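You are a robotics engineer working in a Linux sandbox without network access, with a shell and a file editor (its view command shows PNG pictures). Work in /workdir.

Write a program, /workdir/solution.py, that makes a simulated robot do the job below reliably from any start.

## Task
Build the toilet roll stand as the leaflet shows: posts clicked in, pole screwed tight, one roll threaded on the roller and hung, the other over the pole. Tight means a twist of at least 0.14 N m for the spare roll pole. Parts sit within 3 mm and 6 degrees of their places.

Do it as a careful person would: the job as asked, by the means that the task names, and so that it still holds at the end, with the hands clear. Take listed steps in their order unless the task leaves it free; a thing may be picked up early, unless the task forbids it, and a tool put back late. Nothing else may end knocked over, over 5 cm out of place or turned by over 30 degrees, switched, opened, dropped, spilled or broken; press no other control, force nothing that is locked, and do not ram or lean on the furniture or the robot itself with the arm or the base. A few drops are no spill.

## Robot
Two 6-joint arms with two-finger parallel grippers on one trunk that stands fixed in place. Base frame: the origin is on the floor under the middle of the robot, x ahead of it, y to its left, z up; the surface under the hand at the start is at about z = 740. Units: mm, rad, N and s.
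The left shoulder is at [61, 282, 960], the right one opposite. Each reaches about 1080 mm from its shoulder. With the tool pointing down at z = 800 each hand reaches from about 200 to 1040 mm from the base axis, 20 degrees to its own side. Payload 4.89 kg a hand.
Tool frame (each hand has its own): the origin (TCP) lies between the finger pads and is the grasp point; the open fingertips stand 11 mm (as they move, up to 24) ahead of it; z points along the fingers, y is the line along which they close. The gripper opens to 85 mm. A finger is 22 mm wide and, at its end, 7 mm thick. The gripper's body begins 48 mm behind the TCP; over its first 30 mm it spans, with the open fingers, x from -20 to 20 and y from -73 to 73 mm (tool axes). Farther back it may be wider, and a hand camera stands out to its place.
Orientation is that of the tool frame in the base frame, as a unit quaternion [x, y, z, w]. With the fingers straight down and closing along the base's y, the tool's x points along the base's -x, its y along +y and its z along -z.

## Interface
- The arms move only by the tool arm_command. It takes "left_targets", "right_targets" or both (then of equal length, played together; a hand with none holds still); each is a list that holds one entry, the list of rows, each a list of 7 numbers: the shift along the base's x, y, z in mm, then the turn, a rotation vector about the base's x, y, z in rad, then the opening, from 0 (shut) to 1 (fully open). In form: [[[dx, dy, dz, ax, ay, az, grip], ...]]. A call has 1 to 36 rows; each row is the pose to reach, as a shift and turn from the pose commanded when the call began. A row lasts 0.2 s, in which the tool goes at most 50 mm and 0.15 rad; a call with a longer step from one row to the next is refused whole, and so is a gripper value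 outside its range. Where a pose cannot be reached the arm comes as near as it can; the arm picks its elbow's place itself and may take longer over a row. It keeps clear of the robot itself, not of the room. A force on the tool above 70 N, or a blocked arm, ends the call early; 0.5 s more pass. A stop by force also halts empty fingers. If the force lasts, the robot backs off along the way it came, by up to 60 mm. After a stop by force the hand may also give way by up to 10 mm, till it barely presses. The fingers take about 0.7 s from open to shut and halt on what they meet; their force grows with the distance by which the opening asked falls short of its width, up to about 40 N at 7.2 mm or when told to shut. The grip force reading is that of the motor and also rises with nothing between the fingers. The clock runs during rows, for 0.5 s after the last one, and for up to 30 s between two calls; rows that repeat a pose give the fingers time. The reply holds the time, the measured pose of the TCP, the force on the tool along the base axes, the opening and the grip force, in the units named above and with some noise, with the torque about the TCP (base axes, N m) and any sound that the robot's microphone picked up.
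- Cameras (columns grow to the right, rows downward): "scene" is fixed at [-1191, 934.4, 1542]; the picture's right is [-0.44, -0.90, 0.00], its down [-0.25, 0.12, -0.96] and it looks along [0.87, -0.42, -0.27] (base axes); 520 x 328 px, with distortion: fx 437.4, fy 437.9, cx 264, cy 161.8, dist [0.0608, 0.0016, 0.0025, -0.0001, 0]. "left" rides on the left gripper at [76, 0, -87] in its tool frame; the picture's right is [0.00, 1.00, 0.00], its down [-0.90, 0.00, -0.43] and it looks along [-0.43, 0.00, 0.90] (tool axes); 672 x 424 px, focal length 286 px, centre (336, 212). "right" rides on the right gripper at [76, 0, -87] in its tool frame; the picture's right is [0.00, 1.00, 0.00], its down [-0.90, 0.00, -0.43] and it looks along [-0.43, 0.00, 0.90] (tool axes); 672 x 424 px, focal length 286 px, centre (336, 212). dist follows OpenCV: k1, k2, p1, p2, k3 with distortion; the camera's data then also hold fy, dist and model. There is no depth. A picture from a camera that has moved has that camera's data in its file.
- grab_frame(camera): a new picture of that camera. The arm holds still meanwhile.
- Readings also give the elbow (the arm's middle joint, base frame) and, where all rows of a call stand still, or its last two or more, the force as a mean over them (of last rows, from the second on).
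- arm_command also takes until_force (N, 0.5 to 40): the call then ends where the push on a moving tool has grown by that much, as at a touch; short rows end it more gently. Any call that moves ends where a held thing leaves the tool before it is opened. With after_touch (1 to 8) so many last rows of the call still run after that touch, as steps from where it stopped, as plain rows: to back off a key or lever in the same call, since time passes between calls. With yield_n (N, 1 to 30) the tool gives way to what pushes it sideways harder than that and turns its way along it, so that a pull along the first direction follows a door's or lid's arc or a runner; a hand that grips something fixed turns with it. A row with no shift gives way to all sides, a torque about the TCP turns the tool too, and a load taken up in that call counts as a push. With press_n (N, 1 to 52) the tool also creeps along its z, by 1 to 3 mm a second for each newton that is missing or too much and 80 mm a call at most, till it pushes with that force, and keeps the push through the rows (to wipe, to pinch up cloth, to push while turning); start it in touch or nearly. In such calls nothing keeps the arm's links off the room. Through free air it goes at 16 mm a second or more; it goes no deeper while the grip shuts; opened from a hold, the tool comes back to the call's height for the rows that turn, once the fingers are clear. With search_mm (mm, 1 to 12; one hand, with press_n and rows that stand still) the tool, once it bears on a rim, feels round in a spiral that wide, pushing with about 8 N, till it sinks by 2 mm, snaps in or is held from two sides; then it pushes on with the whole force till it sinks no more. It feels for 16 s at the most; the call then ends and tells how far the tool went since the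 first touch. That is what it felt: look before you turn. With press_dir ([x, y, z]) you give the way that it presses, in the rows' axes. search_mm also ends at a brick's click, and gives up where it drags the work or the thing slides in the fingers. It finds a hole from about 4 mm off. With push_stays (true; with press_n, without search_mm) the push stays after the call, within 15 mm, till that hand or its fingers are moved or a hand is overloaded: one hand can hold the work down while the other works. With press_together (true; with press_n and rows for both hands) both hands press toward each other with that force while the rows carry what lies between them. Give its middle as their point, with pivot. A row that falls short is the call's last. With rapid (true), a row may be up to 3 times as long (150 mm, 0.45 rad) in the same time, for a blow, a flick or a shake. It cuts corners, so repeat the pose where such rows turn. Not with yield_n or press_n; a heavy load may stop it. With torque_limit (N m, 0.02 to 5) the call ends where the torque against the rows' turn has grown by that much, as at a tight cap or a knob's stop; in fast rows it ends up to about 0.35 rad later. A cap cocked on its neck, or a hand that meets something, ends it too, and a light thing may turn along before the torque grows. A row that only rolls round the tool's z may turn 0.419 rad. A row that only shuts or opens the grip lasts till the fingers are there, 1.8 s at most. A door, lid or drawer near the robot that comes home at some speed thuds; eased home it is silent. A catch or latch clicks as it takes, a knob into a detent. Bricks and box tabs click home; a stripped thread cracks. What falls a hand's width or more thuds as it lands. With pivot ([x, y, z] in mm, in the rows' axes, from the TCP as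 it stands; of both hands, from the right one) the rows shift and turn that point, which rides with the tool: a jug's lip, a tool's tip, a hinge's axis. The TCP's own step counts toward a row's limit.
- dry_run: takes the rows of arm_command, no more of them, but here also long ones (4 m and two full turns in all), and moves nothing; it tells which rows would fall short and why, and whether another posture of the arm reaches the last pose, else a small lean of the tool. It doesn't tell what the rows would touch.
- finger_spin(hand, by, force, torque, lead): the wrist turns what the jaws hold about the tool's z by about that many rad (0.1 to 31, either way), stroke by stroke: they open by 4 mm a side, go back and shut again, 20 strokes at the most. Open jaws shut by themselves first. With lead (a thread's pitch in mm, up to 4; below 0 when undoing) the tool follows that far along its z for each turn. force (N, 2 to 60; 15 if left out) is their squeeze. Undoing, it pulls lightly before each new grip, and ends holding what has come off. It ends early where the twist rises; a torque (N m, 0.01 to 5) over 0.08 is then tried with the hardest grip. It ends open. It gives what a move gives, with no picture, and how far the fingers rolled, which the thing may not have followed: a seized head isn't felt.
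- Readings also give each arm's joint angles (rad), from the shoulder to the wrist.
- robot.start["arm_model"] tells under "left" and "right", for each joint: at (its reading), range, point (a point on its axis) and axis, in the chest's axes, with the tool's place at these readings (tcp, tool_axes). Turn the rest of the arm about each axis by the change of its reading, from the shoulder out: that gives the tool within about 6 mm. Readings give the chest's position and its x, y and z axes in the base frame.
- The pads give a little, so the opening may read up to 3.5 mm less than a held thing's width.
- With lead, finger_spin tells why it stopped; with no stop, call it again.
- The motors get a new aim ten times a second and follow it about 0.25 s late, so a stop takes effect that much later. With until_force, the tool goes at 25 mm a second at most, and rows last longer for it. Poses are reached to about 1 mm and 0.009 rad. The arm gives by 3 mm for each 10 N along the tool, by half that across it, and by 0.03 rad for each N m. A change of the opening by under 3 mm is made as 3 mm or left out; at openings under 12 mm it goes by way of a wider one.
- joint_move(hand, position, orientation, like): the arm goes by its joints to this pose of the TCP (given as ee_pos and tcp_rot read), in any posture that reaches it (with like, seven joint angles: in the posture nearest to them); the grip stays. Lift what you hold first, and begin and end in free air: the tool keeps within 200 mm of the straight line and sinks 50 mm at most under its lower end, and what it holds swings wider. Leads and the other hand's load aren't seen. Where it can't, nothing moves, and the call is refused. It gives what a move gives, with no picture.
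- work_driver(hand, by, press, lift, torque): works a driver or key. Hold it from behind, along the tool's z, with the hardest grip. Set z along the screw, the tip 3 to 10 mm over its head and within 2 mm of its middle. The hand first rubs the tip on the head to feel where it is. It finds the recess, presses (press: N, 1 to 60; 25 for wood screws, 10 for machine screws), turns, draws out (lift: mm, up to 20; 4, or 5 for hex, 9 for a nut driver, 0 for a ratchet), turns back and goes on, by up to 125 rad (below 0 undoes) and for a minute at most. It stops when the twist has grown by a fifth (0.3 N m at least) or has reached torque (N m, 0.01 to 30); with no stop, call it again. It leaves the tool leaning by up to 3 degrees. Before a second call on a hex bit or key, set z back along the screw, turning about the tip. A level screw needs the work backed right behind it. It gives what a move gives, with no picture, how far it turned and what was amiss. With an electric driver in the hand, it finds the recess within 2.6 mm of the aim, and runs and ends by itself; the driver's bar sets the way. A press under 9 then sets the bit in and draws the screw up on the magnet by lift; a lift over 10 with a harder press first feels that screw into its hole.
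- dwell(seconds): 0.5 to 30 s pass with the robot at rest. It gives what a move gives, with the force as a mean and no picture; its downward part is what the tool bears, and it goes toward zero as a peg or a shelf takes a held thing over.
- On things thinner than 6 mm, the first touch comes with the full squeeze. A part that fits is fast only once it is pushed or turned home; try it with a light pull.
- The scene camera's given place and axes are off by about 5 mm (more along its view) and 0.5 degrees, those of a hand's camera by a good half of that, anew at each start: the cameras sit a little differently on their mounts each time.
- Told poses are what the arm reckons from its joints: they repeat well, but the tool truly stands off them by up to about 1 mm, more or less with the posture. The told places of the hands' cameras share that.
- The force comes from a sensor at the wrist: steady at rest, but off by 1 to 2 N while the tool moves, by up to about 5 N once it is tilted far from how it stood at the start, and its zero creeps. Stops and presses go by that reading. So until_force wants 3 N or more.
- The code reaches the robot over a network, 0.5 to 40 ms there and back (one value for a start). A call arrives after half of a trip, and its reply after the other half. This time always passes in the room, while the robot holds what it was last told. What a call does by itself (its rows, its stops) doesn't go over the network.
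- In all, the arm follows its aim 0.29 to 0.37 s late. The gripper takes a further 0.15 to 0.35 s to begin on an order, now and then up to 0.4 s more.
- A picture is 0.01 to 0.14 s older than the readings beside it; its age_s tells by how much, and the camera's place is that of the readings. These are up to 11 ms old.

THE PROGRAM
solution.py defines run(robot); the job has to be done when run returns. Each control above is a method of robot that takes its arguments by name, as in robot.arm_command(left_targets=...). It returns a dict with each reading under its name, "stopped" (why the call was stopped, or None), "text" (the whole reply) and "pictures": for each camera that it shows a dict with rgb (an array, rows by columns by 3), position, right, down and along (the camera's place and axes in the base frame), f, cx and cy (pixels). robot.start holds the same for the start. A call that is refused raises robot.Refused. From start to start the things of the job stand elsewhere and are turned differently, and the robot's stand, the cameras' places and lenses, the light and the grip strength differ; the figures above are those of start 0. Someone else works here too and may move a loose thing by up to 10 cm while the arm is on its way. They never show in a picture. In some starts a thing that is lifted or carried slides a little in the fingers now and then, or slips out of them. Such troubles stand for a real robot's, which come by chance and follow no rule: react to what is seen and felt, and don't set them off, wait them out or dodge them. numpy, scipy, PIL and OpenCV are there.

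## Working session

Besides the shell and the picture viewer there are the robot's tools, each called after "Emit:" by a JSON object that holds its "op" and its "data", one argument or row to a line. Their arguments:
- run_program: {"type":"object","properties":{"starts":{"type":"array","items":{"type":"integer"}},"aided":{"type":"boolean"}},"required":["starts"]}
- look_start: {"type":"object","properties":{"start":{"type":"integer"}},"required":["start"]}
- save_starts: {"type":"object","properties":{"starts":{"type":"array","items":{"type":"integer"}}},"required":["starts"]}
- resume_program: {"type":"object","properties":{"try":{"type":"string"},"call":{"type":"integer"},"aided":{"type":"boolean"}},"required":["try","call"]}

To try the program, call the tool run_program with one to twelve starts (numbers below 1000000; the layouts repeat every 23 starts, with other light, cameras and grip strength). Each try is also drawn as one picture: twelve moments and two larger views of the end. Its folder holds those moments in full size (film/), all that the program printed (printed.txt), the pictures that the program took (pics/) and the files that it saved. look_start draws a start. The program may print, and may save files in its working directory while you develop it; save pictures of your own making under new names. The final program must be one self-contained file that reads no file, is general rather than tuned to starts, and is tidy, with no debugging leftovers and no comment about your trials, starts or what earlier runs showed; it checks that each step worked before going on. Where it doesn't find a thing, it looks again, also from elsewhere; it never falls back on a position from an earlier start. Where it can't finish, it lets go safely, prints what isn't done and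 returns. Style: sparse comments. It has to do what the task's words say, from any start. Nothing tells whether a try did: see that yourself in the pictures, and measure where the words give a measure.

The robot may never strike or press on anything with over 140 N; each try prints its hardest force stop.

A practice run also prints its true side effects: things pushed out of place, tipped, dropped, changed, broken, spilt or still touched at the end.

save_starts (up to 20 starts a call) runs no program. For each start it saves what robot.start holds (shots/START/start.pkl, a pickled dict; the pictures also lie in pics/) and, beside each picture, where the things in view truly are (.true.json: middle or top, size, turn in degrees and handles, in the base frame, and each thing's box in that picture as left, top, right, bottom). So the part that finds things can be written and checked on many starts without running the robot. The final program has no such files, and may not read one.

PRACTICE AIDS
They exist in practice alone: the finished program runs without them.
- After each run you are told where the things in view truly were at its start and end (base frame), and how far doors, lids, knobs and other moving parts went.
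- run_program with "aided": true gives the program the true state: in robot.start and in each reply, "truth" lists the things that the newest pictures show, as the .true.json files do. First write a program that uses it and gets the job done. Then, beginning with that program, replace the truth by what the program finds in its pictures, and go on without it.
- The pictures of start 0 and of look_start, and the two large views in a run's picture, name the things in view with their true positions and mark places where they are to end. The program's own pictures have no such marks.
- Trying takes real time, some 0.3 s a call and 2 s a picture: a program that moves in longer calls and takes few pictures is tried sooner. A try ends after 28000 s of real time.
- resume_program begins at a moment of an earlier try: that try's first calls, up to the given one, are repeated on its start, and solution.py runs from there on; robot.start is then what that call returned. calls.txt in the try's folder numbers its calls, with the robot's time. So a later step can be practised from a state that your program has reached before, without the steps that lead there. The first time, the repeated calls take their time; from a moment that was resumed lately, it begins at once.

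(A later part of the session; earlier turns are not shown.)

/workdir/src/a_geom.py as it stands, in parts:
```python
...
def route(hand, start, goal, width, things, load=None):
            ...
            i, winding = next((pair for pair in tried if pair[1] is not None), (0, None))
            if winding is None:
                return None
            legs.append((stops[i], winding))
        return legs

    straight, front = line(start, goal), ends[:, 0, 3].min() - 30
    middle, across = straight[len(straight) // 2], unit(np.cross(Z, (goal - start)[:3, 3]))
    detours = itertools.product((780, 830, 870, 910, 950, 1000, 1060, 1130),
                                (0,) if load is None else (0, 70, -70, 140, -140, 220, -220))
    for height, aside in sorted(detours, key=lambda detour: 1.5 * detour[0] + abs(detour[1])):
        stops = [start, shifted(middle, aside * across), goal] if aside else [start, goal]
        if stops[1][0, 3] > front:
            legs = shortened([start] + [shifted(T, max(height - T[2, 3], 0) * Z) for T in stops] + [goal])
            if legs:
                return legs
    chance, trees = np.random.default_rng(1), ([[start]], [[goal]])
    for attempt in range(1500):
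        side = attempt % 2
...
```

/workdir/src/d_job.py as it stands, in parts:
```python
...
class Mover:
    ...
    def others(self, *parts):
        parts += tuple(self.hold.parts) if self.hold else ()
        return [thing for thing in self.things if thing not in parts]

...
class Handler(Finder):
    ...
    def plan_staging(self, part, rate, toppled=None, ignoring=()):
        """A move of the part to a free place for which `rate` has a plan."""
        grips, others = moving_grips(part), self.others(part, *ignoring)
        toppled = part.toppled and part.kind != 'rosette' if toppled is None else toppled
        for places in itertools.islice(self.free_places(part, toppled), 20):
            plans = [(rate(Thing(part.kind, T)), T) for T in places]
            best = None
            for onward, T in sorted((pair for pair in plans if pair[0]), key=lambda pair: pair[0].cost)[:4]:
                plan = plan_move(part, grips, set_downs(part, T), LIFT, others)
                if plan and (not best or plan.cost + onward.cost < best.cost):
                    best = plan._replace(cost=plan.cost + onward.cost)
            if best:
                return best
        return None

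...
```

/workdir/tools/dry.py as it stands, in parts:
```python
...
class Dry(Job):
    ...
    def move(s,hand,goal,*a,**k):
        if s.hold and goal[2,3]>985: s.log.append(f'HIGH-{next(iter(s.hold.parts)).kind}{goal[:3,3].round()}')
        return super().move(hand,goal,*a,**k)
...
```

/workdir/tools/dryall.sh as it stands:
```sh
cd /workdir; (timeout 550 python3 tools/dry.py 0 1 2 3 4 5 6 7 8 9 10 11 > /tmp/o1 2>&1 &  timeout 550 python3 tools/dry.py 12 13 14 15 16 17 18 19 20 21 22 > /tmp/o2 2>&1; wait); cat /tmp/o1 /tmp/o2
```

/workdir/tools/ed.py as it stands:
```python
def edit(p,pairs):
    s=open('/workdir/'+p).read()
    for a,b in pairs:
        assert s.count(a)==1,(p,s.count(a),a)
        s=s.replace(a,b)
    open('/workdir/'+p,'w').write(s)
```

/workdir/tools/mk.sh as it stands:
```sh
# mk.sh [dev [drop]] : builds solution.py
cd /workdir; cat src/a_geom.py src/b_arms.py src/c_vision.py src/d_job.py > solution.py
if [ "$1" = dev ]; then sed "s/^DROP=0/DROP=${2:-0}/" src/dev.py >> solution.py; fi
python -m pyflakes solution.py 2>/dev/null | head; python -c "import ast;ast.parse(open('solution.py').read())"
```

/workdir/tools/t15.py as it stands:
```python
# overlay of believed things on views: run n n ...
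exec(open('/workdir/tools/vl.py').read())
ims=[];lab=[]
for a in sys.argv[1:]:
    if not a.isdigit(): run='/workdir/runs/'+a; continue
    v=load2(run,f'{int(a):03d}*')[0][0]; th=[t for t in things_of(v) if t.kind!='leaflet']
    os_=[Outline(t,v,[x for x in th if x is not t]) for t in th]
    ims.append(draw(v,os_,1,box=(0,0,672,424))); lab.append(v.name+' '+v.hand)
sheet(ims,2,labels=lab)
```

```bash
cd /workdir && sed -n 378,388p src/d_job.py; export OMP_NUM_THREADS=1; bash tools/dryall.sh 2>&1 | cut -c1-230 | grep -v "^The stand"
```

```text
        part = min(parts, key=ease)
        for _ in range(8):
            self.inspect(part)
            plan = direct(part)
            if not plan:
                self.stage(part, lambda moved: planner(moved, self.others(part)), False if part.kind == 'roll' else None)
            elif self.pick(part, plan):
                return part, plan
        raise Setback(f'the {part.kind} could not be taken')

0 7s post:l40/37tw15(2.6)>[792. 432.] roll:r36/54(0.8)>[ 825. -405.] HIGH-roller[ 827.    8. 1000.] HIGH-roll[ 691.   19. 1060.] HIGH-roll[ 691.   19. 1036.] HIGH-roll[ 691.   19. 1036.]
1 6s post:l0/3(0.4)>[732. 292.] roll:r36/54(0.8)>[ 795. -305.] HIGH-roller[ 738. -338. 1060.] HIGH-roller[ 787.   -2. 1060.] HIGH-roll[ 786. -301. 1060.] HIGH-roll[ 801. -140. 1060.] HIGH-roll[ 801. -140. 1036.] HIGH-roll[ 801. -1
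2 7s post:l0/3(2.2)>[732. 172.] HIGH-post[ 790. -167. 1060.] roll:l36/54(0.9)>[705. 175.] HIGH-roller[ 648.  142. 1000.] HIGH-roller[ 790. -146. 1000.] HIGH-roll[ 887. -388. 1060.] HIGH-roll[ 815. -275. 1060.] HIGH-roll[ 815. -275
3 7s HIGH-rosette[ 807.  352. 1016.] roll:r22/68(1.4)>[ 765. -515.] roller:r25/25(1.1)>[ 816. -284.] HIGH-roller[ 809.   25. 1000.] HIGH-roll[ 931. -420. 1060.] HIGH-roll[ 697.  108. 1060.] HIGH-roll[ 697.  108. 1038.] HIGH-roll[ 
4 7s post:l0/3(0.3)>[732. 322.] post:l25/22tw-30(4.6)>[732. 322.] roll:r36/54(0.7)>[ 825. -335.] HIGH-roller[ 850. -168. 1000.] HIGH-roller[ 790.    4. 1000.] HIGH-roll[ 946.  -90. 1060.] HIGH-roll[ 810.  -71. 1060.] HIGH-roll[ 81
5 6s post:l40/43tw42(4.2)>[792. 532.] roll:r36/54(0.8)>[ 825. -245.] HIGH-roller[ 801.   -9. 1000.] HIGH-roll[ 898. -372. 1060.] HIGH-roll[ 735.   10. 1060.] HIGH-roll[ 735.   10. 1036.] HIGH-roll[ 735.   10. 1036.]
6 9s DRAG 38 [-1.   0.1 -0. ] post:l0/3(0.9)>[732. 132.] post:l0/3(1.0)>[672.  12.] roll:r36/54(0.9)>[705. -75.] HIGH-roller[ 891.  -99. 1000.] HIGH-roll[ 828. -472. 1060.] HIGH-roll[ 845. -208. 1060.] HIGH-roll[ 845. -208. 1036.]
7 6s DRAG 33 [-1. -0. -0.] post:l52/49tw42(5.8)>[792. 432.] roll:r36/54(0.9)>[ 795. -525.] HIGH-roll[ 879. -308. 1060.] HIGH-roll[ 826.  -82. 1060.] HIGH-roll[ 826.  -82. 1038.] HIGH-roll[ 826.  -82. 1038.]
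8 8s post:l0/3(0.1)>[732. 412.] post:l0/3tw-15(4.4)>[732. 292.] HIGH-pole[ 744.   75. 1130.] roll:r36/54(0.9)>[ 795. -485.] HIGH-roller[ 816. -225. 1000.] HIGH-roller[ 754.  -12. 1000.] HIGH-roll[ 920. -172. 1060.] HIGH-roll[ 781.
9 7s post:l0/3(1.3)>[792. 332.] roll:r36/54(0.7)>[ 885. -595.] HIGH-roller[ 880. -265. 1000.] HIGH-roller[ 776.  -51. 1000.] HIGH-roll[ 948. -272. 1060.] HIGH-roll[ 784. -322. 1060.] HIGH-roll[ 784. -322. 1038.] HIGH-roll[ 784. -3
10 6s roll:r22/68(2.2)>[ 705. -565.] HIGH-roller[ 694. -168. 1000.] HIGH-roll[ 894. -415. 1060.] HIGH-roll[ 754.   83. 1060.] HIGH-roll[ 754.   83. 1038.] HIGH-roll[ 754.   83. 1038.]
11 8s post:l0/3(0.4)>[732. 202.] post:l40/37tw30(6.2)>[732. 202.] HIGH-post[ 673. -112. 1130.] roll:r36/54(0.8)>[ 825. -395.] HIGH-roller[ 768. -428. 1000.] HIGH-roller[ 676.  -91. 1000.] HIGH-roll[ 868. -174. 1060.] HIGH-roll[ 66
12 6s DRAG 43 [-1.   0.1 -0. ] roll:r36/54(1.2)>[ 795. -515.] HIGH-roller[ 657. -113. 1000.] HIGH-roll[ 905. -388. 1060.] HIGH-roll[ 859. -162. 1060.] HIGH-roll[ 859. -162. 1038.] HIGH-roll[ 859. -162. 1038.]
13 6s post:l52/49tw42(6.2)>[792. 432.] roll:r36/54(0.8)>[ 885. -345.] HIGH-roller[ 713. -192. 1000.] HIGH-roll[ 951. -548. 1060.] HIGH-roll[ 700.    9. 1060.] HIGH-roll[ 700.    9. 1038.] HIGH-roll[ 700.    9. 1038.]
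14 7s roll:r36/54(0.9)>[ 805. -585.] HIGH-roller[ 762. -290. 1060.] roll:r48/48(4.3)>[ 775. -555.] HIGH-roll[ 778. -520. 1060.] HIGH-roll[ 900. -179. 1060.] HIGH-roll[ 900. -179. 1038.] HIGH-roll[ 900. -179. 1038.]
15 7s DRAG 38 [-1. -0. -0.] roll:r36/54(0.9)>[ 855. -255.] HIGH-roller[ 600.  -30. 1000.] HIGH-roll[1004. -336. 1060.] HIGH-roll[ 829.    9. 1060.] HIGH-roll[ 829.    9. 1038.] HIGH-roll[ 829.    9. 1038.]
16 8s post:l0/3(0.7)>[732. 222.] post:l0/3(1.9)>[762. 372.] HIGH-post[ 735. -205.  995.] HIGH-pole[ 873.  160. 1000.] HIGH-pole[ 815. -209. 1000.] roll:r36/54(0.8)>[ 795. -555.] HIGH-roller[ 762. -498. 1000.] HIGH-roller[ 869. -31
17 9s DRAG 103 [-1.  -0.2 -0. ] roll:r36/54(0.9)>[ 795. -425.] HIGH-roller[ 609.  -21. 1000.] HIGH-roll[ 952. -152. 1060.] HIGH-roll[ 819.   57. 1060.] HIGH-roll[ 819.   57. 1038.] HIGH-roll[ 819.   57. 1038.]
18 8s post:l25/28(3.4)>[732. 132.] HIGH-post[ 866.  408. 1010.] roll:r36/54(0.9)>[705. -75.] HIGH-roller[ 903. -120. 1000.] HIGH-roll[ 894. -425. 1060.] HIGH-roll[ 857. -229. 1060.] HIGH-roll[ 857. -229. 1036.] HIGH-roll[ 857. -22
19 6s post:l0/3(0.6)>[762. 302.] post:r40/37(2.1)>[732. 122.] roll:r36/54(0.7)>[ 825. -385.] HIGH-roller[ 824. -168. 1000.] HIGH-roll[ 816. -419. 1060.] HIGH-roll[ 757. -150. 1060.] HIGH-roll[ 757. -150. 1038.] HIGH-roll[ 757. -15
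20 8s post:l52/49tw42(5.8)>[782. 302.] roll:r36/54(0.9)>[755. 185.] HIGH-roll[ 826. -291. 1060.] HIGH-roll[ 696.  150. 1060.] HIGH-roller[ 855.  -25. 1000.] HIGH-roll[ 869. -477. 1060.] HIGH-roll[ 721.  -66. 1060.] HIGH-roll[ 721.
21 16s roller:r0/0(0.0)>[ 756. -524.] DRAG 53 [-0.9  0.3  0. ] pole:l32/32(1.6)>[694.  44.] post:l25/22(1.5)>[732. 172.] HIGH-post[ 717. -460. 1105.] roll:r36/54(2.5)>[ 765. -665.] HIGH-roller[ 765. -731. 1000.] HIGH-roller[ 809. 
22 7s post:l0/3(0.2)>[732. 352.] post:l25/22(1.5)>[732. 352.] HIGH-pole[ 761.  -54. 1060.] roll:r36/54(0.9)>[ 825. -275.] roller:r0/0(0.9)>[ 756. -524.] HIGH-roller[ 836. -119. 1000.] HIGH-roller[ 764.   50. 1000.] HIGH-roll[ 905.
```

```bash
cd /workdir && cat > /tmp/e4.py <<'EOF'
exec(open('/workdir/tools/ed.py').read())
edit('src/d_job.py',[
("""        part = min(parts, key=ease)
        for _ in range(8):
""","""        part = min(parts, key=ease)
        toppled = False if part.kind == 'roll' else None
        for _ in range(8):
"""),
("self.others(part)), False if part.kind == 'roll' else None)","self.others(part)), toppled)"),
('''        """A move of the part to a free place for which `rate` has a plan."""''',
 '''        """A move of the part to a free place for which `rate` has a plan; it stays as it lies unless told."""'''),
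])
edit('src/a_geom.py',[
("""    detours = itertools.product((780, 830, 870, 910, 950, 1000, 1060, 1130),
                                (0,) if load is None else (0, 70, -70, 140, -140, 220, -220))
""","""    detours = (itertools.product((830, 870, 910, 950, 1000, 1060, 1130), [0]) if load is None
               else itertools.product(range(790, 1150, 25), (0, 70, -70, 140, -140, 220, -220)))
"""),
])
EOF
python /tmp/e4.py; export OMP_NUM_THREADS=1; sed -i "s/goal\[2,3\]>985:/goal[2,3]>{'roll':1045,'roller':1000}.get(next(iter(s.hold.parts)).kind,960):/" tools/dry.py; bash tools/dryall.sh 2>&1 | grep -v "^The stand" | sed 's/[a-z]*:[^ ]*>\[[^]]*\]//g' | cut -c1-200
```

```text
0 9s   HIGH-roll[ 691.   19. 1065.]
1 8s   HIGH-roller[ 738. -338. 1015.] HIGH-roller[ 787.   -2. 1015.] HIGH-roll[ 801. -140. 1090.]
2 8s  HIGH-post[ 790. -167. 1040.]  HIGH-roll[ 887. -388. 1065.] HIGH-roll[ 815. -275. 1065.]
3 10s HIGH-rosette[ 807.  352. 1016.]   HIGH-roll[ 931. -420. 1065.] HIGH-roll[ 697.  108. 1065.]
4 9s    HIGH-roller[ 768. -368. 1015.] HIGH-roller[ 790.    4. 1015.] HIGH-roll[ 946.  -90. 1065.] HIGH-roll[ 810.  -71. 1065.]
5 8s   HIGH-roll[ 735.   10. 1065.]
6 11s DRAG 38 [-1.   0.1 -0. ] HIGH-rosette[946. 299. 965.] HIGH-rosette[888. -97. 965.]    HIGH-roll[ 828. -472. 1065.] HIGH-roll[ 845. -208. 1065.]
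7 7s DRAG 33 [-1. -0. -0.]   HIGH-roll[ 879. -308. 1065.] HIGH-roll[ 826.  -82. 1065.]
8 10s   HIGH-pole[ 744.   75. 1140.]  HIGH-roller[ 738. -452. 1015.] HIGH-roller[ 754.  -12. 1015.] HIGH-roll[ 920. -172. 1065.] HIGH-roll[ 781.  -93. 1065.]
9 9s   HIGH-roller[ 852. -538. 1015.] HIGH-roller[ 776.  -51. 1015.] HIGH-roll[ 948. -272. 1065.] HIGH-roll[ 784. -322. 1065.]
10 7s  HIGH-roll[ 894. -415. 1065.] HIGH-roll[ 754.   83. 1065.]
11 10s   HIGH-post[917.  45. 965.] HIGH-post[727. 211. 965.] HIGH-post[ 673. -112. 1115.]  HIGH-roll[ 868. -174. 1065.] HIGH-roll[ 666. -159. 1065.]
12 7s DRAG 43 [-1.   0.1 -0. ]  HIGH-roll[ 905. -388. 1065.] HIGH-roll[ 859. -162. 1065.]
13 7s   HIGH-roll[ 951. -548. 1065.] HIGH-roll[ 700.    9. 1065.]
14 8s  HIGH-roller[ 762. -290. 1040.]  HIGH-roll[ 778. -520. 1065.] HIGH-roll[ 900. -179. 1065.]
15 8s DRAG 38 [-1. -0. -0.]  HIGH-roll[1004. -336. 1065.] HIGH-roll[ 829.    9. 1065.]
16 9s   HIGH-post[ 735. -205.  995.] HIGH-pole[ 873.  160. 1015.] HIGH-pole[ 815. -209. 1015.]  HIGH-roll[ 904. -388. 1065.] HIGH-roll[ 791. -192. 1065.]
17 11s DRAG 103 [-1.  -0.2 -0. ]  HIGH-roll[ 952. -152. 1065.] HIGH-roll[ 819.   57. 1065.]
18 9s  HIGH-post[ 866.  408. 1010.]  HIGH-roll[ 894. -425. 1065.] HIGH-roll[ 857. -229. 1065.]
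19 7s    HIGH-roll[ 757. -150. 1065.]
20 10s   HIGH-roll[ 721.  -66. 1065.]
21 18s  DRAG 53 [-0.9  0.3  0. ]   HIGH-post[ 717. -460. 1105.]  HIGH-roll[ 863. -437. 1065.] HIGH-roll[ 818.  -56. 1065.]
22 9s   HIGH-pole[ 880.  260. 1040.] HIGH-pole[ 761.  -54. 1040.]   HIGH-roller[ 768. -308. 1015.] HIGH-roller[ 764.   50. 1015.] HIGH-roll[ 730.  -35. 1090.]
```

```bash
cd /workdir && cat > /tmp/e5.py <<'EOF'
exec(open('/workdir/tools/ed.py').read())
edit('src/a_geom.py',[
("""    detours = (itertools.product((830, 870, 910, 950, 1000, 1060, 1130), [0]) if load is None
               else itertools.product(range(790, 1150, 25), (0, 70, -70, 140, -140, 220, -220)))
""","""    detours = itertools.product((780, 830, 870, 910, 950, 1000, 1060, 1130),
                                (0,) if load is None else (0, 70, -70, 140, -140, 220, -220))
"""),
])
EOF
python /tmp/e5.py; bash tools/mk.sh dev 0.5; grep -n "^DROP" solution.py
```

```text
1932:DROP=0.5
```

Emit:
{"op": "run_program", "data": {
  "starts": [96,97,98,99,100,101,102,103],
  "aided": true
}}

```text
start 96: the program ran to its end; ended at 1353 s after 709 calls; force stops 0; side effects: none; picture: runs/032_start96/film.png
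truly, at the start (base frame, mm): stand base middle [790.0, 0.0, 759.0], turned -90.0 degrees; post rosette middle [646.0, 208.0, 748.0], turned 73.0 degrees; post rosette middle [751.0, 375.0, 748.0], turned -115.0 degrees; stand roller middle [645.0, -97.0, 751.0], turned 116.0 degrees; fresh toilet roll middle [795.0, -277.0, 791.0], turned -85.0 degrees; fresh toilet roll middle [954.0, -124.0, 791.0], turned 4.0 degrees; cradle post middle [756.0, 280.0, 751.0], turned -26.0 degrees; cradle post middle [947.0, 58.0, 751.0], turned 60.0 degrees; spare roll pole middle [880.0, 260.0, 837.0], turned -90.0 degrees
truly, at the end (base frame, mm): stand base middle [790.0, 0.0, 759.0], turned -90.0 degrees; post rosette middle [791.0, 138.0, 768.0], turned -16.0 degrees; post rosette middle [791.0, 2.0, 768.0], turned 155.0 degrees; stand roller middle [791.0, 69.0, 850.0], turned -90.0 degrees; fresh toilet roll middle [791.0, 70.0, 841.0], turned 179.0 degrees; fresh toilet roll middle [792.0, -99.0, 811.0], turned -67.0 degrees; cradle post middle [790.0, 138.0, 813.0], turned -90.0 degrees; cradle post middle [790.0, 2.0, 813.0], turned 90.0 degrees; spare roll pole middle [790.0, -100.0, 837.0], turned 118.0 degrees
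162 the fingers missed the rosette
272 the post slipped out of the fingers
395 the post slipped out of the fingers
597 the pole slipped out of the fingers
659 the pole slipped out of the fingers
1018 the roller slipped out of the fingers
The stand is built.
 ros 1.1 ros 1.0 post 0.1/-0 post 0.0/-0 pole 0.1 rlr 1.5 hung 1.1 spare 2.2

start 97: the program ran to its end; ended at 1219 s after 597 calls; force stops 0; side effects: none; picture: runs/032_start97/film.png
truly, at the start (base frame, mm): stand base middle [797.0, -8.0, 759.0], turned 164.0 degrees; post rosette middle [761.0, 303.0, 748.0], turned 178.0 degrees; post rosette middle [967.0, 235.0, 748.0], turned 91.0 degrees; stand roller middle [609.0, -266.0, 751.0], turned 98.0 degrees; fresh toilet roll middle [812.0, -248.0, 791.0], turned 81.0 degrees; fresh toilet roll middle [914.0, -404.0, 791.0], turned -33.0 degrees; cradle post middle [745.0, 190.0, 751.0], turned -90.0 degrees; cradle post middle [1054.0, 309.0, 751.0], turned 91.0 degrees; spare roll pole middle [880.0, 260.0, 837.0], turned -90.0 degrees
truly, at the end (base frame, mm): stand base middle [798.0, -8.0, 759.0], turned 164.0 degrees; post rosette middle [929.0, -46.0, 768.0], turned 101.0 degrees; post rosette middle [799.0, -8.0, 768.0], turned -91.0 degrees; stand roller middle [864.0, -28.0, 850.0], turned 163.0 degrees; fresh toilet roll middle [866.0, -29.0, 841.0], turned 73.0 degrees; fresh toilet roll middle [702.0, 21.0, 811.0], turned 137.0 degrees; cradle post middle [930.0, -47.0, 813.0], turned 164.0 degrees; cradle post middle [799.0, -8.0, 813.0], turned -17.0 degrees; spare roll pole middle [702.0, 20.0, 837.0], turned 120.0 degrees
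335 the post slipped out of the fingers
678 the roll slipped out of the fingers
797 the roller slipped out of the fingers
1054 the roll slipped out of the fingers
The stand is built.
 ros 1.8 ros 1.1 post 0.4/0 post 1.1/-1 pole 0.4 rlr 1.1 hung 1.4 spare 0.6

start 98: the program ran to its end; ended at 1026 s after 475 calls; force stops 0; side effects: none; picture: runs/032_start98/film.png
truly, at the start (base frame, mm): stand base middle [928.0, -107.0, 759.0], turned -96.0 degrees; post rosette middle [725.0, 230.0, 748.0], turned -119.0 degrees; post rosette middle [951.0, 298.0, 748.0], turned -103.0 degrees; stand roller middle [602.0, -407.0, 751.0], turned -77.0 degrees; fresh toilet roll middle [721.0, -169.0, 791.0], turned -105.0 degrees; fresh toilet roll middle [848.0, -443.0, 791.0], turned -125.0 degrees; cradle post middle [740.0, 99.0, 751.0], turned -152.0 degrees; cradle post middle [772.0, -22.0, 751.0], turned -134.0 degrees; spare roll pole middle [880.0, 160.0, 837.0], turned -90.0 degrees
truly, at the end (base frame, mm): stand base middle [895.0, -106.0, 759.0], turned -96.0 degrees; post rosette middle [910.0, 32.0, 768.0], turned -171.0 degrees; post rosette middle [895.0, -103.0, 768.0], turned 117.0 degrees; stand roller middle [902.0, -38.0, 850.0], turned -96.0 degrees; fresh toilet roll middle [903.0, -36.0, 841.0], turned 174.0 degrees; fresh toilet roll middle [883.0, -205.0, 811.0], turned 63.0 degrees; cradle post middle [910.0, 31.0, 813.0], turned 84.0 degrees; cradle post middle [895.0, -104.0, 813.0], turned -97.0 degrees; spare roll pole middle [884.0, -205.0, 837.0], turned -155.0 degrees
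226 the rosette slipped out of the fingers
The stand is built.
 ros 0.9 ros 1.0 post 0.4/0 post 0.2/-1 pole 0.4 rlr 1.8 hung 0.5 spare 0.9

start 99: the program ran to its end; ended at 2315 s after 1371 calls; force stops 0; side effects: none; picture: runs/032_start99/film.png
truly, at the start (base frame, mm): stand base middle [788.0, -62.0, 759.0], turned 0.0 degrees; post rosette middle [615.0, 69.0, 748.0], turned 137.0 degrees; post rosette middle [782.0, 327.0, 748.0], turned 99.0 degrees; stand roller middle [681.0, -189.0, 751.0], turned 4.0 degrees; fresh toilet roll middle [754.0, -368.0, 791.0], turned 90.0 degrees; fresh toilet roll middle [889.0, -274.0, 791.0], turned -96.0 degrees; cradle post middle [705.0, 224.0, 751.0], turned -57.0 degrees; cradle post middle [1067.0, 284.0, 751.0], turned -92.0 degrees; spare roll pole middle [880.0, 160.0, 837.0], turned -90.0 degrees
truly, at the end (base frame, mm): stand base middle [759.0, -63.0, 759.0], turned -1.0 degrees; post rosette middle [757.0, -63.0, 768.0], turned 136.0 degrees; post rosette middle [622.0, -61.0, 768.0], turned 98.0 degrees; stand roller middle [681.0, -189.0, 751.0], turned 4.0 degrees; fresh toilet roll middle [704.0, -459.0, 801.0], turned -165.0 degrees; fresh toilet roll middle [889.0, -274.0, 791.0], turned -96.0 degrees; cradle post middle [757.0, -63.0, 813.0], turned 180.0 degrees; cradle post middle [621.0, -62.0, 813.0], turned 180.0 degrees; spare roll pole middle [859.0, -64.0, 837.0], turned -85.0 degrees
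162 the rosette slipped out of the fingers
396 the post slipped out of the fingers
741 the roll slipped out of the fingers
908 a roll is nowhere to be seen
1093 a roll is nowhere to be seen
1261 a roll is nowhere to be seen
1429 a roll is nowhere to be seen
1602 a roll is nowhere to be seen
1790 a roll is nowhere to be seen
1950 a roll is nowhere to be seen
2103 a roll is nowhere to be seen
2307 a roll is nowhere to be seen
Not done: the hung roll and all that follows, as a roll is nowhere to be seen.
 ros 1.1 ros 0.0 post 0.6/1 post 0.0/1 pole 0.2 rlr ? hung ? spare ?

start 100: the program ran to its end; ended at 1111 s after 606 calls; force stops 0; side effects: none; picture: runs/032_start100/film.png
truly, at the start (base frame, mm): stand base middle [754.0, -16.0, 759.0], turned -90.0 degrees; post rosette middle [903.0, -16.0, 748.0], turned 108.0 degrees; post rosette middle [713.0, 309.0, 748.0], turned 95.0 degrees; stand roller middle [810.0, -318.0, 751.0], turned 154.0 degrees; fresh toilet roll middle [955.0, -177.0, 791.0], turned 162.0 degrees; fresh toilet roll middle [838.0, -463.0, 791.0], turned 147.0 degrees; cradle post middle [723.0, 418.0, 751.0], turned -166.0 degrees; cradle post middle [958.0, 306.0, 751.0], turned -176.0 degrees; spare roll pole middle [880.0, 260.0, 837.0], turned -90.0 degrees
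truly, at the end (base frame, mm): stand base middle [754.0, -16.0, 759.0], turned -90.0 degrees; post rosette middle [754.0, 122.0, 768.0], turned -45.0 degrees; post rosette middle [754.0, -14.0, 768.0], turned -65.0 degrees; stand roller middle [873.0, -510.0, 752.0], turned -173.0 degrees; fresh toilet roll middle [955.0, -177.0, 791.0], turned 162.0 degrees; fresh toilet roll middle [1183.0, -606.0, 795.0], turned 133.0 degrees; cradle post middle [754.0, -14.0, 813.0], turned 89.0 degrees; cradle post middle [754.0, 122.0, 813.0], turned 91.0 degrees; spare roll pole middle [754.0, -116.0, 837.0], turned -178.0 degrees
119 the rosette slipped out of the fingers
206 the rosette slipped out of the fingers
327 the post slipped out of the fingers
824 the roller slipped out of the fingers
1038 there is no way to take the roll
1047 there is no way to take the roll
1054 there is no way to take the roll
1062 there is no way to take the roll
1069 there is no way to take the roll
1079 there is no way to take the roll
1088 there is no way to take the roll
1095 there is no way to take the roll
1102 there is no way to take the roll
Not done: the hung roll and all that follows, as there is no way to take the roll.
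 ros 0.1 ros 0.0 post 0.1/1 post 0.0/-1 pole 0.1 rlr ? hung ? spare ?

start 101: the program ran to its end; ended at 1015 s after 496 calls; force stops 0; side effects: none; picture: runs/032_start101/film.png
truly, at the start (base frame, mm): stand base middle [783.0, -187.0, 759.0], turned -87.0 degrees; post rosette middle [968.0, 5.0, 748.0], turned -30.0 degrees; post rosette middle [655.0, 183.0, 748.0], turned 91.0 degrees; stand roller middle [741.0, -535.0, 751.0], turned 71.0 degrees; fresh toilet roll middle [945.0, -237.0, 791.0], turned -76.0 degrees; fresh toilet roll middle [876.0, -524.0, 791.0], turned 156.0 degrees; cradle post middle [854.0, 233.0, 751.0], turned -110.0 degrees; cradle post middle [631.0, -24.0, 751.0], turned 54.0 degrees; spare roll pole middle [880.0, 60.0, 837.0], turned -90.0 degrees
truly, at the end (base frame, mm): stand base middle [771.0, -188.0, 759.0], turned -83.0 degrees; post rosette middle [755.0, -50.0, 768.0], turned -112.0 degrees; post rosette middle [771.0, -185.0, 768.0], turned -49.0 degrees; stand roller middle [741.0, -535.0, 751.0], turned 71.0 degrees; fresh toilet roll middle [945.0, -237.0, 791.0], turned -76.0 degrees; fresh toilet roll middle [876.0, -524.0, 791.0], turned 156.0 degrees; cradle post middle [840.0, 5.0, 752.0], turned 88.0 degrees; cradle post middle [770.0, -186.0, 813.0], turned -82.0 degrees; spare roll pole middle [880.0, 60.0, 837.0], turned -90.0 degrees
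127 the rosette slipped out of the fingers
177 the rosette slipped out of the fingers
309 the post slipped out of the fingers
499 the post slipped out of the fingers
593 the post slipped out of the fingers
646 the fingers missed the post
698 the fingers missed the post
751 the fingers missed the post
802 the post slipped out of the fingers
853 the fingers missed the post
905 the fingers missed the post
956 the fingers missed the post
1007 the fingers missed the post
Not done: a post and all that follows, as the fingers missed the post.
 ros 9.8 ros 1.0 post ? post 0.9/5 pole ? rlr ? hung ? spare ?

start 102: the program ran to its end; ended at 660 s after 333 calls; force stops 0; side effects: none; picture: runs/032_start102/film.png
truly, at the start (base frame, mm): stand base middle [740.0, -40.0, 759.0], turned 70.0 degrees; post rosette middle [759.0, 465.0, 748.0], turned 36.0 degrees; post rosette middle [713.0, 205.0, 748.0], turned -54.0 degrees; stand roller middle [957.0, -264.0, 751.0], turned -85.0 degrees; fresh toilet roll middle [718.0, -489.0, 791.0], turned 167.0 degrees; fresh toilet roll middle [881.0, -448.0, 791.0], turned 58.0 degrees; cradle post middle [956.0, -46.0, 751.0], turned -119.0 degrees; cradle post middle [634.0, 259.0, 751.0], turned 81.0 degrees; spare roll pole middle [880.0, 210.0, 837.0], turned -90.0 degrees
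truly, at the end (base frame, mm): stand base middle [740.0, -40.0, 759.0], turned 70.0 degrees; post rosette middle [692.0, -170.0, 768.0], turned 139.0 degrees; post rosette middle [739.0, -42.0, 768.0], turned 95.0 degrees; stand roller middle [957.0, -264.0, 751.0], turned -85.0 degrees; fresh toilet roll middle [718.0, -489.0, 791.0], turned 167.0 degrees; fresh toilet roll middle [881.0, -448.0, 791.0], turned 58.0 degrees; cradle post middle [862.0, 48.0, 754.0], turned 158.0 degrees; cradle post middle [739.0, -42.0, 813.0], turned 72.0 degrees; spare roll pole middle [880.0, 210.0, 837.0], turned -90.0 degrees
164 the rosette slipped out of the fingers
407 the post does not enter its socket
462 the post slipped out of the fingers
502 there is no way to take the post
523 there is no way to take the post
544 there is no way to take the post
565 there is no way to take the post
586 there is no way to take the post
606 there is no way to take the post
627 there is no way to take the post
648 there is no way to take the post
Not done: a post and all that follows, as there is no way to take the post.
 ros 0.6 ros 0.3 post ? post 0.3/2 pole ? rlr ? hung ? spare ?

start 103: the program ran to its end; ended at 1201 s after 611 calls; force stops 0; side effects: none; picture: runs/032_start103/film.png
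truly, at the start (base frame, mm): stand base middle [675.0, -95.0, 759.0], turned -98.0 degrees; post rosette middle [768.0, 219.0, 748.0], turned 180.0 degrees; post rosette middle [632.0, 155.0, 748.0], turned 51.0 degrees; stand roller middle [749.0, -625.0, 751.0], turned 69.0 degrees; fresh toilet roll middle [774.0, -394.0, 791.0], turned -70.0 degrees; fresh toilet roll middle [882.0, -207.0, 791.0], turned -67.0 degrees; cradle post middle [816.0, 11.0, 751.0], turned 84.0 degrees; cradle post middle [925.0, 52.0, 751.0], turned 18.0 degrees; spare roll pole middle [880.0, 110.0, 837.0], turned -90.0 degrees
truly, at the end (base frame, mm): stand base middle [675.0, -94.0, 759.0], turned -98.0 degrees; post rosette middle [675.0, -93.0, 768.0], turned 82.0 degrees; post rosette middle [694.0, 42.0, 768.0], turned -47.0 degrees; stand roller middle [684.0, -26.0, 850.0], turned -98.0 degrees; fresh toilet roll middle [683.0, -25.0, 841.0], turned -8.0 degrees; fresh toilet roll middle [661.0, -193.0, 811.0], turned -167.0 degrees; cradle post middle [694.0, 43.0, 813.0], turned -97.0 degrees; cradle post middle [676.0, -92.0, 813.0], turned -98.0 degrees; spare roll pole middle [662.0, -193.0, 837.0], turned 174.0 degrees
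351 the post slipped out of the fingers
730 the roll slipped out of the fingers
841 the roller slipped out of the fingers
The stand is built.
 ros 0.8 ros 1.0 post 0.4/1 post 0.7/-0 pole 0.6 rlr 1.4 hung 1.5 spare 0.4
```

```bash
cd /workdir && f(){ grep -v "refit" runs/032_start$1/log.txt | awk -v a=$2 -v b=$3 '$1>=a && $1<=b' | cut -c1-165; echo; }; f 99 700 910; f 100 760 1040; f 101 440 760; f 102 340 505
```

```text
 710.9    pole foot 0.2
 710.9 == fit_hung
 717.3 inspect #64 roll [ 754.1 -367.5  791. ] ax 1.00 lean False moved 0.6 err [0.1 0.5 0. ] yaw 90.0 tilt 0
 717.3 PICK roll [ 754.1 -367.5  791. ] right tilt 36/54 tw 0 -> [ 794.6 -520.4  794.5]
 733.6    width 36.5 for 37.5
 738.2 DROP roll at [ 730.3 -455.9  847.6]
 740.8 SETBACK the roll slipped out of the fingers
 908.3 SETBACK a roll is nowhere to be seen

 769.9    lowered roll 0.0
 782.0 inspect #72 roll [ 794.  -488.1  794.5] ax 0.00 lean False moved 2.8 err [-0.  -0.1  0.5] yaw -121.0 tilt 90
 789.4 inspect #74 roller [ 808.9 -317.6  751.5] ax 0.00 lean False moved 2.8 err [-1.1  0.4  0.5] yaw 154.0 tilt 0
 789.4 PICK roller [ 808.9 -317.6  751.5] right tilt 12/12 tw 0 -> [753.8  53.6 870. ]
 802.9    width 22.8 for 23.0
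 821.3 DROP roller at [ 865.4 -195.9  982.1]
 824.1 SETBACK the roller slipped out of the fingers
 978.2 inspect #102 roll [1183.6 -604.9  794.5] ax 0.00 lean False moved 517.5 err [ 0.6  1.1 -0.5] yaw 133.0 tilt 90
 978.2 DRAWOUT
 978.2    drawn [ 865.4 -196.   751.5]
1032.1 inspect #114 roller [ 871.6 -510.1  751.5] ax 0.00 lean False moved 314.2 err [-1.4 -0.1 -0.5] yaw -173.0 tilt 111
1038.0 inspect #116 roll [1184.7 -605.3  794.5] ax 0.00 lean False moved 1.2 err [ 1.7  0.7 -0.5] yaw 133.0 tilt 90
1038.0 RAKE roll [1184.7 -605.3  794.5]
1038.0 SETBACK there is no way to take the roll

 458.9 == fit_post
 472.8 inspect #51 post [852.9 232.8 751.3] ax -0.10 lean False moved 0.6 err [-1.1 -0.2  0.3] yaw -110.0 tilt 96
 472.8 PICK post [852.9 232.8 751.3] left tilt 44/52 tw 0 -> [776.8 -49.  813. ]
 491.0    width 16.0 for 16.0
 496.1 DROP post at [789.1   2.  896.7]
 498.6 SETBACK the post slipped out of the fingers
 517.3 inspect #54 post [818.9  -2.4 762.2] ax 0.28 lean True moved 32.0 err [ 1.9 -0.4 -2.8] yaw -6.0 tilt 71
 533.3 inspect #56 post [816.1  -2.5 764.2] ax 0.26 lean True moved 3.4 err [-0.9 -0.5 -0.8] yaw -6.0 tilt 71
 533.3 RAKE post [816.1  -2.5 764.2]
 567.5 inspect #58 post [841.2   2.7 762.8] ax 0.22 lean True moved 9.0 err [-0.8 -0.3 -1.2] yaw -9.0 tilt 73
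 567.5 PICK post [841.2   2.7 762.8] right tilt 25/44 tw -15 -> [732.  122.  751.3]
 592.6 STOP stopped in row 5 (right hand): the held thing left the tool; the commanded pose is now the measured one
 592.6 SETBACK the post slipped out of the fingers
 611.7 inspect #61 post [853.5  -2.7 751.3] ax -0.10 lean False moved 13.8 err [ 0.5 -0.7 -0.7] yaw 110.0 tilt 96
 626.6 inspect #63 post [853.4  -2.3 751.3] ax -0.10 lean False moved 0.4 err [ 0.4 -0.3 -0.7] yaw 110.0 tilt 96
 626.6 PICK post [853.4  -2.3 751.3] right tilt 25/25 tw -42 -> [732.  122.  751.3]
 642.2 STOP stopped in row 1 (right hand): the held thing left the tool; the commanded pose is now the measured one
 646.2 SETBACK the fingers missed the post
 663.8 inspect #66 post [849.8  -1.4 751.3] ax -0.10 lean False moved 4.0 err [-0.2 -0.4  0.3] yaw 102.0 tilt 96
 679.0 inspect #68 post [849.7  -1.3 751.3] ax -0.10 lean False moved 0.1 err [-0.3 -0.3  0.3] yaw 102.0 tilt 96
 679.0 PICK post [849.7  -1.3 751.3] right tilt 25/25 tw -42 -> [732.  122.  751.3]
 694.2 STOP stopped in row 1 (right hand): the held thing left the tool; the commanded pose is now the measured one
 698.0 SETBACK the fingers missed the post
 715.0 inspect #71 post [846.8  -0.5 751.3] ax -0.10 lean False moved 3.3 err [-0.2 -0.5  0.3] yaw 96.0 tilt 96
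 730.0 inspect #73 post [846.8  -0.6 751.3] ax -0.10 lean False moved 0.0 err [-0.2 -0.6  0.3] yaw 96.0 tilt 96
 730.0 PICK post [846.8  -0.6 751.3] right tilt 25/25 tw -30 -> [732.  122.  751.3]
 750.7 SETBACK the fingers missed the post

 345.0    wiggled -6.5
 350.6    lowered post 11.5
 356.2    wiggled -4.0
 360.6    lowered post 16.3
 366.1    wiggled -3.1
 370.4    lowered post 13.4
 375.9    wiggled -0.5
 380.5    lowered post 12.9
 386.0    wiggled 0.6
 390.3    lowered post 16.0
 395.8    wiggled -0.0
 400.3    lowered post 16.1
 405.8    wiggled -4.4
 406.6 SETBACK the post does not enter its socket
 422.5    lowered post 1.4
 441.8 inspect #42 post [956.4 -46.6 751.3] ax -0.10 lean False moved 1.4 err [ 0.4  0.4 -0.7] yaw -120.0 tilt 96
 441.8 PICK post [956.4 -46.6 751.3] right tilt 40/40 tw 0 -> [732.  272.  751.3]
 457.1    width 16.0 for 16.0
 459.0 DROP post at [890.6  47.  786.3]
 461.6 SETBACK the post slipped out of the fingers
 483.5 inspect #45 post [861.7  48.3 753.2] ax -0.05 lean False moved 28.9 err [-0.3  0.3 -0.8] yaw 158.0 tilt 93
 501.6 inspect #47 post [861.7  48.5 753.2] ax -0.05 lean False moved 0.3 err [-0.3  0.5 -0.8] yaw 158.0 tilt 93
 501.6 RAKE post [861.7  48.5 753.2]
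 501.6 SETBACK there is no way to take the post
```

```bash
cd /workdir && export OMP_NUM_THREADS=1; ls runs/032_start99/*.pkl | sed -n 64,69p; grep -v refit runs/032_start102/log.txt | awk '$1>=225 && $1<=346' | cut -c1-165; python tools/t15.py 032_start99 67 68 032_start101 54 62 032_start102 46 47
```

```text
runs/032_start99/064_inspect_roll.pkl
runs/032_start99/065_confirm_roll.pkl
runs/032_start99/066_inspect_roll.pkl
runs/032_start99/067_inspect_roll.pkl
runs/032_start99/068_inspect_roll.pkl
runs/032_start99/069_inspect_roll.pkl
 240.5    width 16.0 for 16.0
 254.8    lowered post 14.7
 260.3    wiggled -11.1
 287.0 == fit_post
 301.9 inspect #38 post [955.5 -45.6 751.3] ax -0.10 lean False moved 0.6 err [-0.5  0.4  0.3] yaw -119.0 tilt 96
 301.9 PICK post [955.5 -45.6 751.3] right tilt 44/52 tw 0 -> [ 692.1 -169.2  813. ]
 324.9    width 16.0 for 16.0
 339.5    lowered post 13.0
 345.0    wiggled -6.5
```

View /workdir/v/a.png

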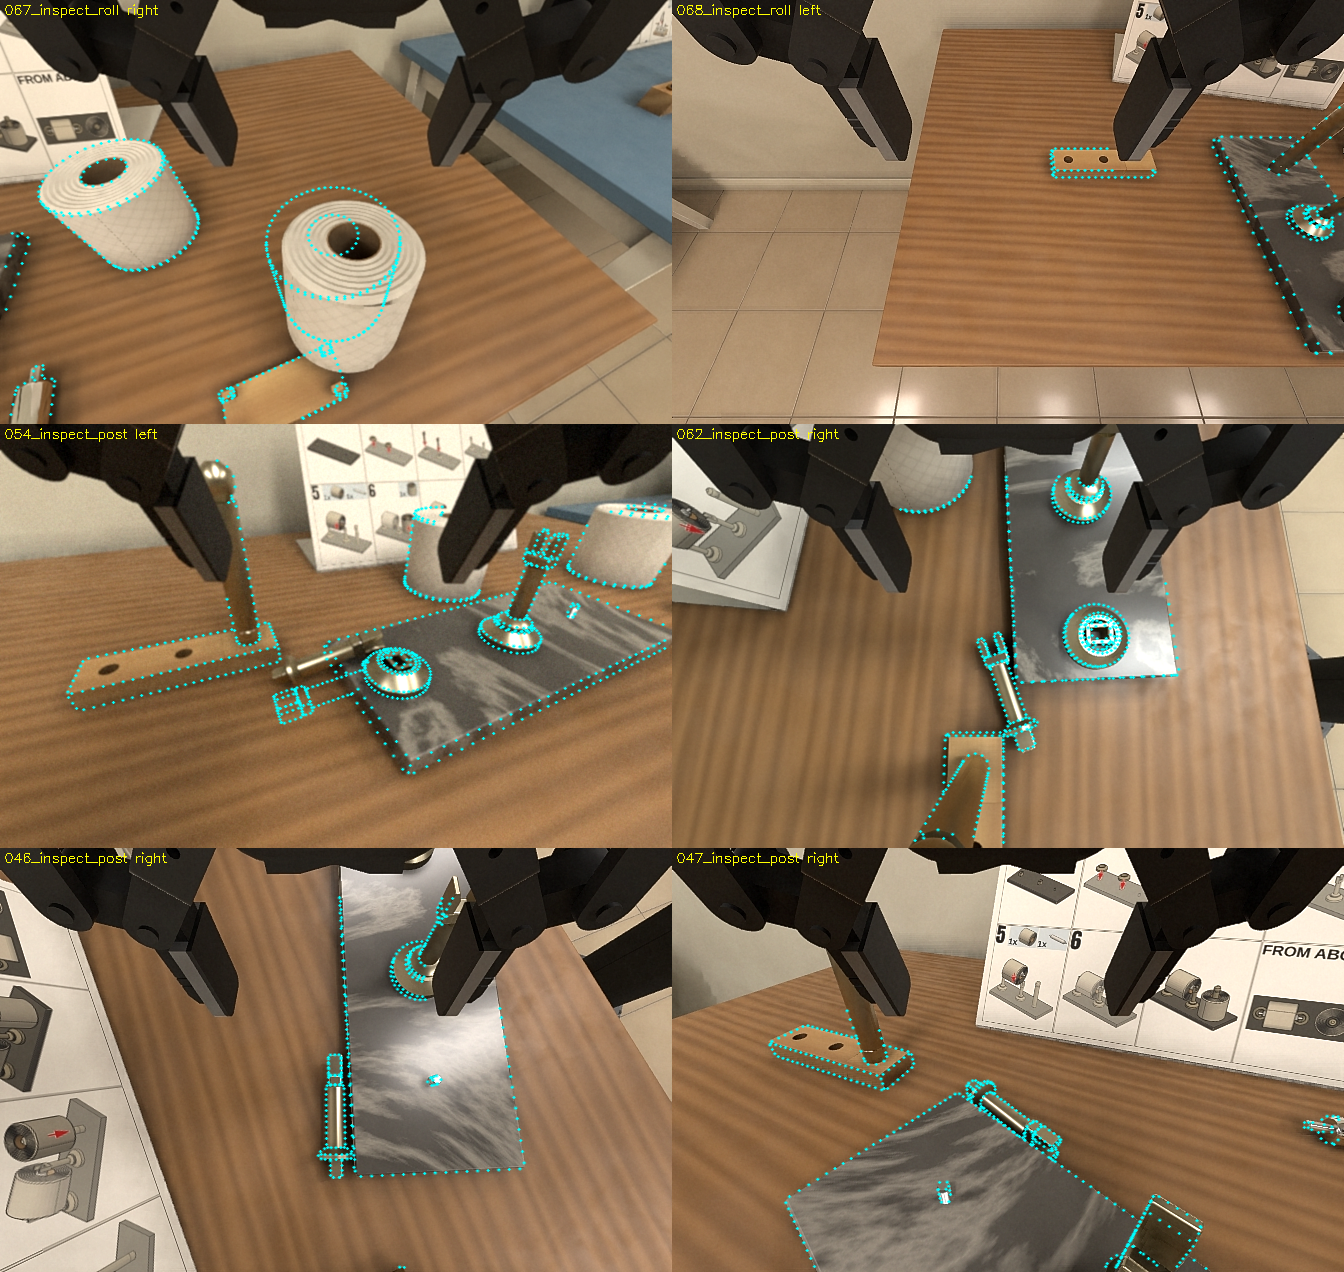

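```bash
cd /workdir && export OMP_NUM_THREADS=1; awk '$1>=60 && $1<=346' runs/032_start102/log.txt | grep -v "rosette" | cut -c1-260; grep -h "lowered post\|wiggled" runs/03[12]*/log.txt | awk '{printf "%s%s ", substr($2,1,1), $NF}'; ls runs/032_start102/0{35,40}*
```

```text
  74.6 == bring_base_near
 116.1    width 53.6 for 54.0
 126.3    refit #18 base x1 0.63 by [-0.1 -0.6  0. ] err [-0.3 -0.   1. ] yaw 70.0 tilt 0
 161.2    width 53.6 for 54.0
 164.1 STOP stopped in row 11 (left hand): the held thing left the tool; the commanded pose is now the measured one
 199.8    width 53.6 for 54.0
 206.3    refit #30 base x1 0.65 by [0.3 0.3 0. ] err [0.1 0.6 1. ] yaw 70.0 tilt 0
 216.5 == fit_post
 224.7 inspect #33 post [632.8 260.3 751.3] ax -0.10 lean False moved 0.3 err [-1.2  1.3  0.3] yaw 81.0 tilt 96
 224.7 PICK post [632.8 260.3 751.3] left tilt 51/45 tw 0 -> [739.2 -41.5 813. ]
 232.8    refit #34 post x1 0.72 by [ 0.3 -0.7  0. ] err [-0.9  0.6  0.3] yaw 81.0 tilt 96
 232.8    refit #34 post x3 0.71 by [ 0.1 -0.3  0. ] err [-1.1  1.   0.3] yaw 81.0 tilt 96
 240.5    width 16.0 for 16.0
 250.7    refit #35 base x1 0.72 by [-0.4 -0.2  0. ] err [-0.5  0.2  1. ] yaw 70.0 tilt 0
 254.8    lowered post 14.7
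 260.3    wiggled -11.1
 264.4    refit #36 post x1 0.65 by [-0.3 -1.2  0. ] err [-0.3 -0.7 -1. ] yaw 72.0 tilt 0
 287.0 == fit_post
 301.9 inspect #38 post [955.5 -45.6 751.3] ax -0.10 lean False moved 0.6 err [-0.5  0.4  0.3] yaw -119.0 tilt 96
 301.9 PICK post [955.5 -45.6 751.3] right tilt 44/52 tw 0 -> [ 692.1 -169.2  813. ]
 317.2    refit #39 post x1 0.73 by [1.  0.7 0. ] err [0.5 1.  0.3] yaw -119.0 tilt 96
 317.2    refit #39 post x3 0.70 by [0.6 0.4 0. ] err [0.1 0.7 0.3] yaw -119.0 tilt 96
 324.9    width 16.0 for 16.0
 335.1    refit #40 base x1 0.65 by [0.7 1.5 0. ] err [0.3 1.7 1. ] yaw 70.0 tilt 0
 339.5    lowered post 13.0
 345.0    wiggled -6.5
l-0.2 l1.4 l-0.5 l1.8 l1.9 l0.9 l2.0 l1.4 l0.4 l1.2 l0.1 l2.6 l2.4 l2.7 l0.3 l1.8 l13.5 w-12.6 l0.3 l2.4 l2.1 l-0.0 l8.5 l16.7 w0.0 l17.1 w0.0 l16.8 w-0.1 l16.6 w0.1 l16.9 w-0.0 l17.3 w-0.0 l17.1 w0.0 l0.9 l0.5 l1.2 l2.9 l0.8 l-0.7 l-0.2 l2.3 l0.7 l2.3 l6.4 l0.8 l14.7 w-11.1 l13.0 w-6.5 l11.5 w-4.0 l16.3 w-3.1 l13.4 w-0.5 l12.9 w0.6 l16.0 w-0.0 l16.1 w-4.4 l1.4 l0.1 l1.6 l0.8 l4.3 l1.7 l-0.6 l1.9 l-0.1 l1.7 l2.9 l2.5 l-0.3 l1.8 l-0.6 l0.6 l2.5 l2.6 l3.2 l2.8 runs/032_start102/035_held_post.pkl
runs/032_start102/040_held_post.pkl
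```

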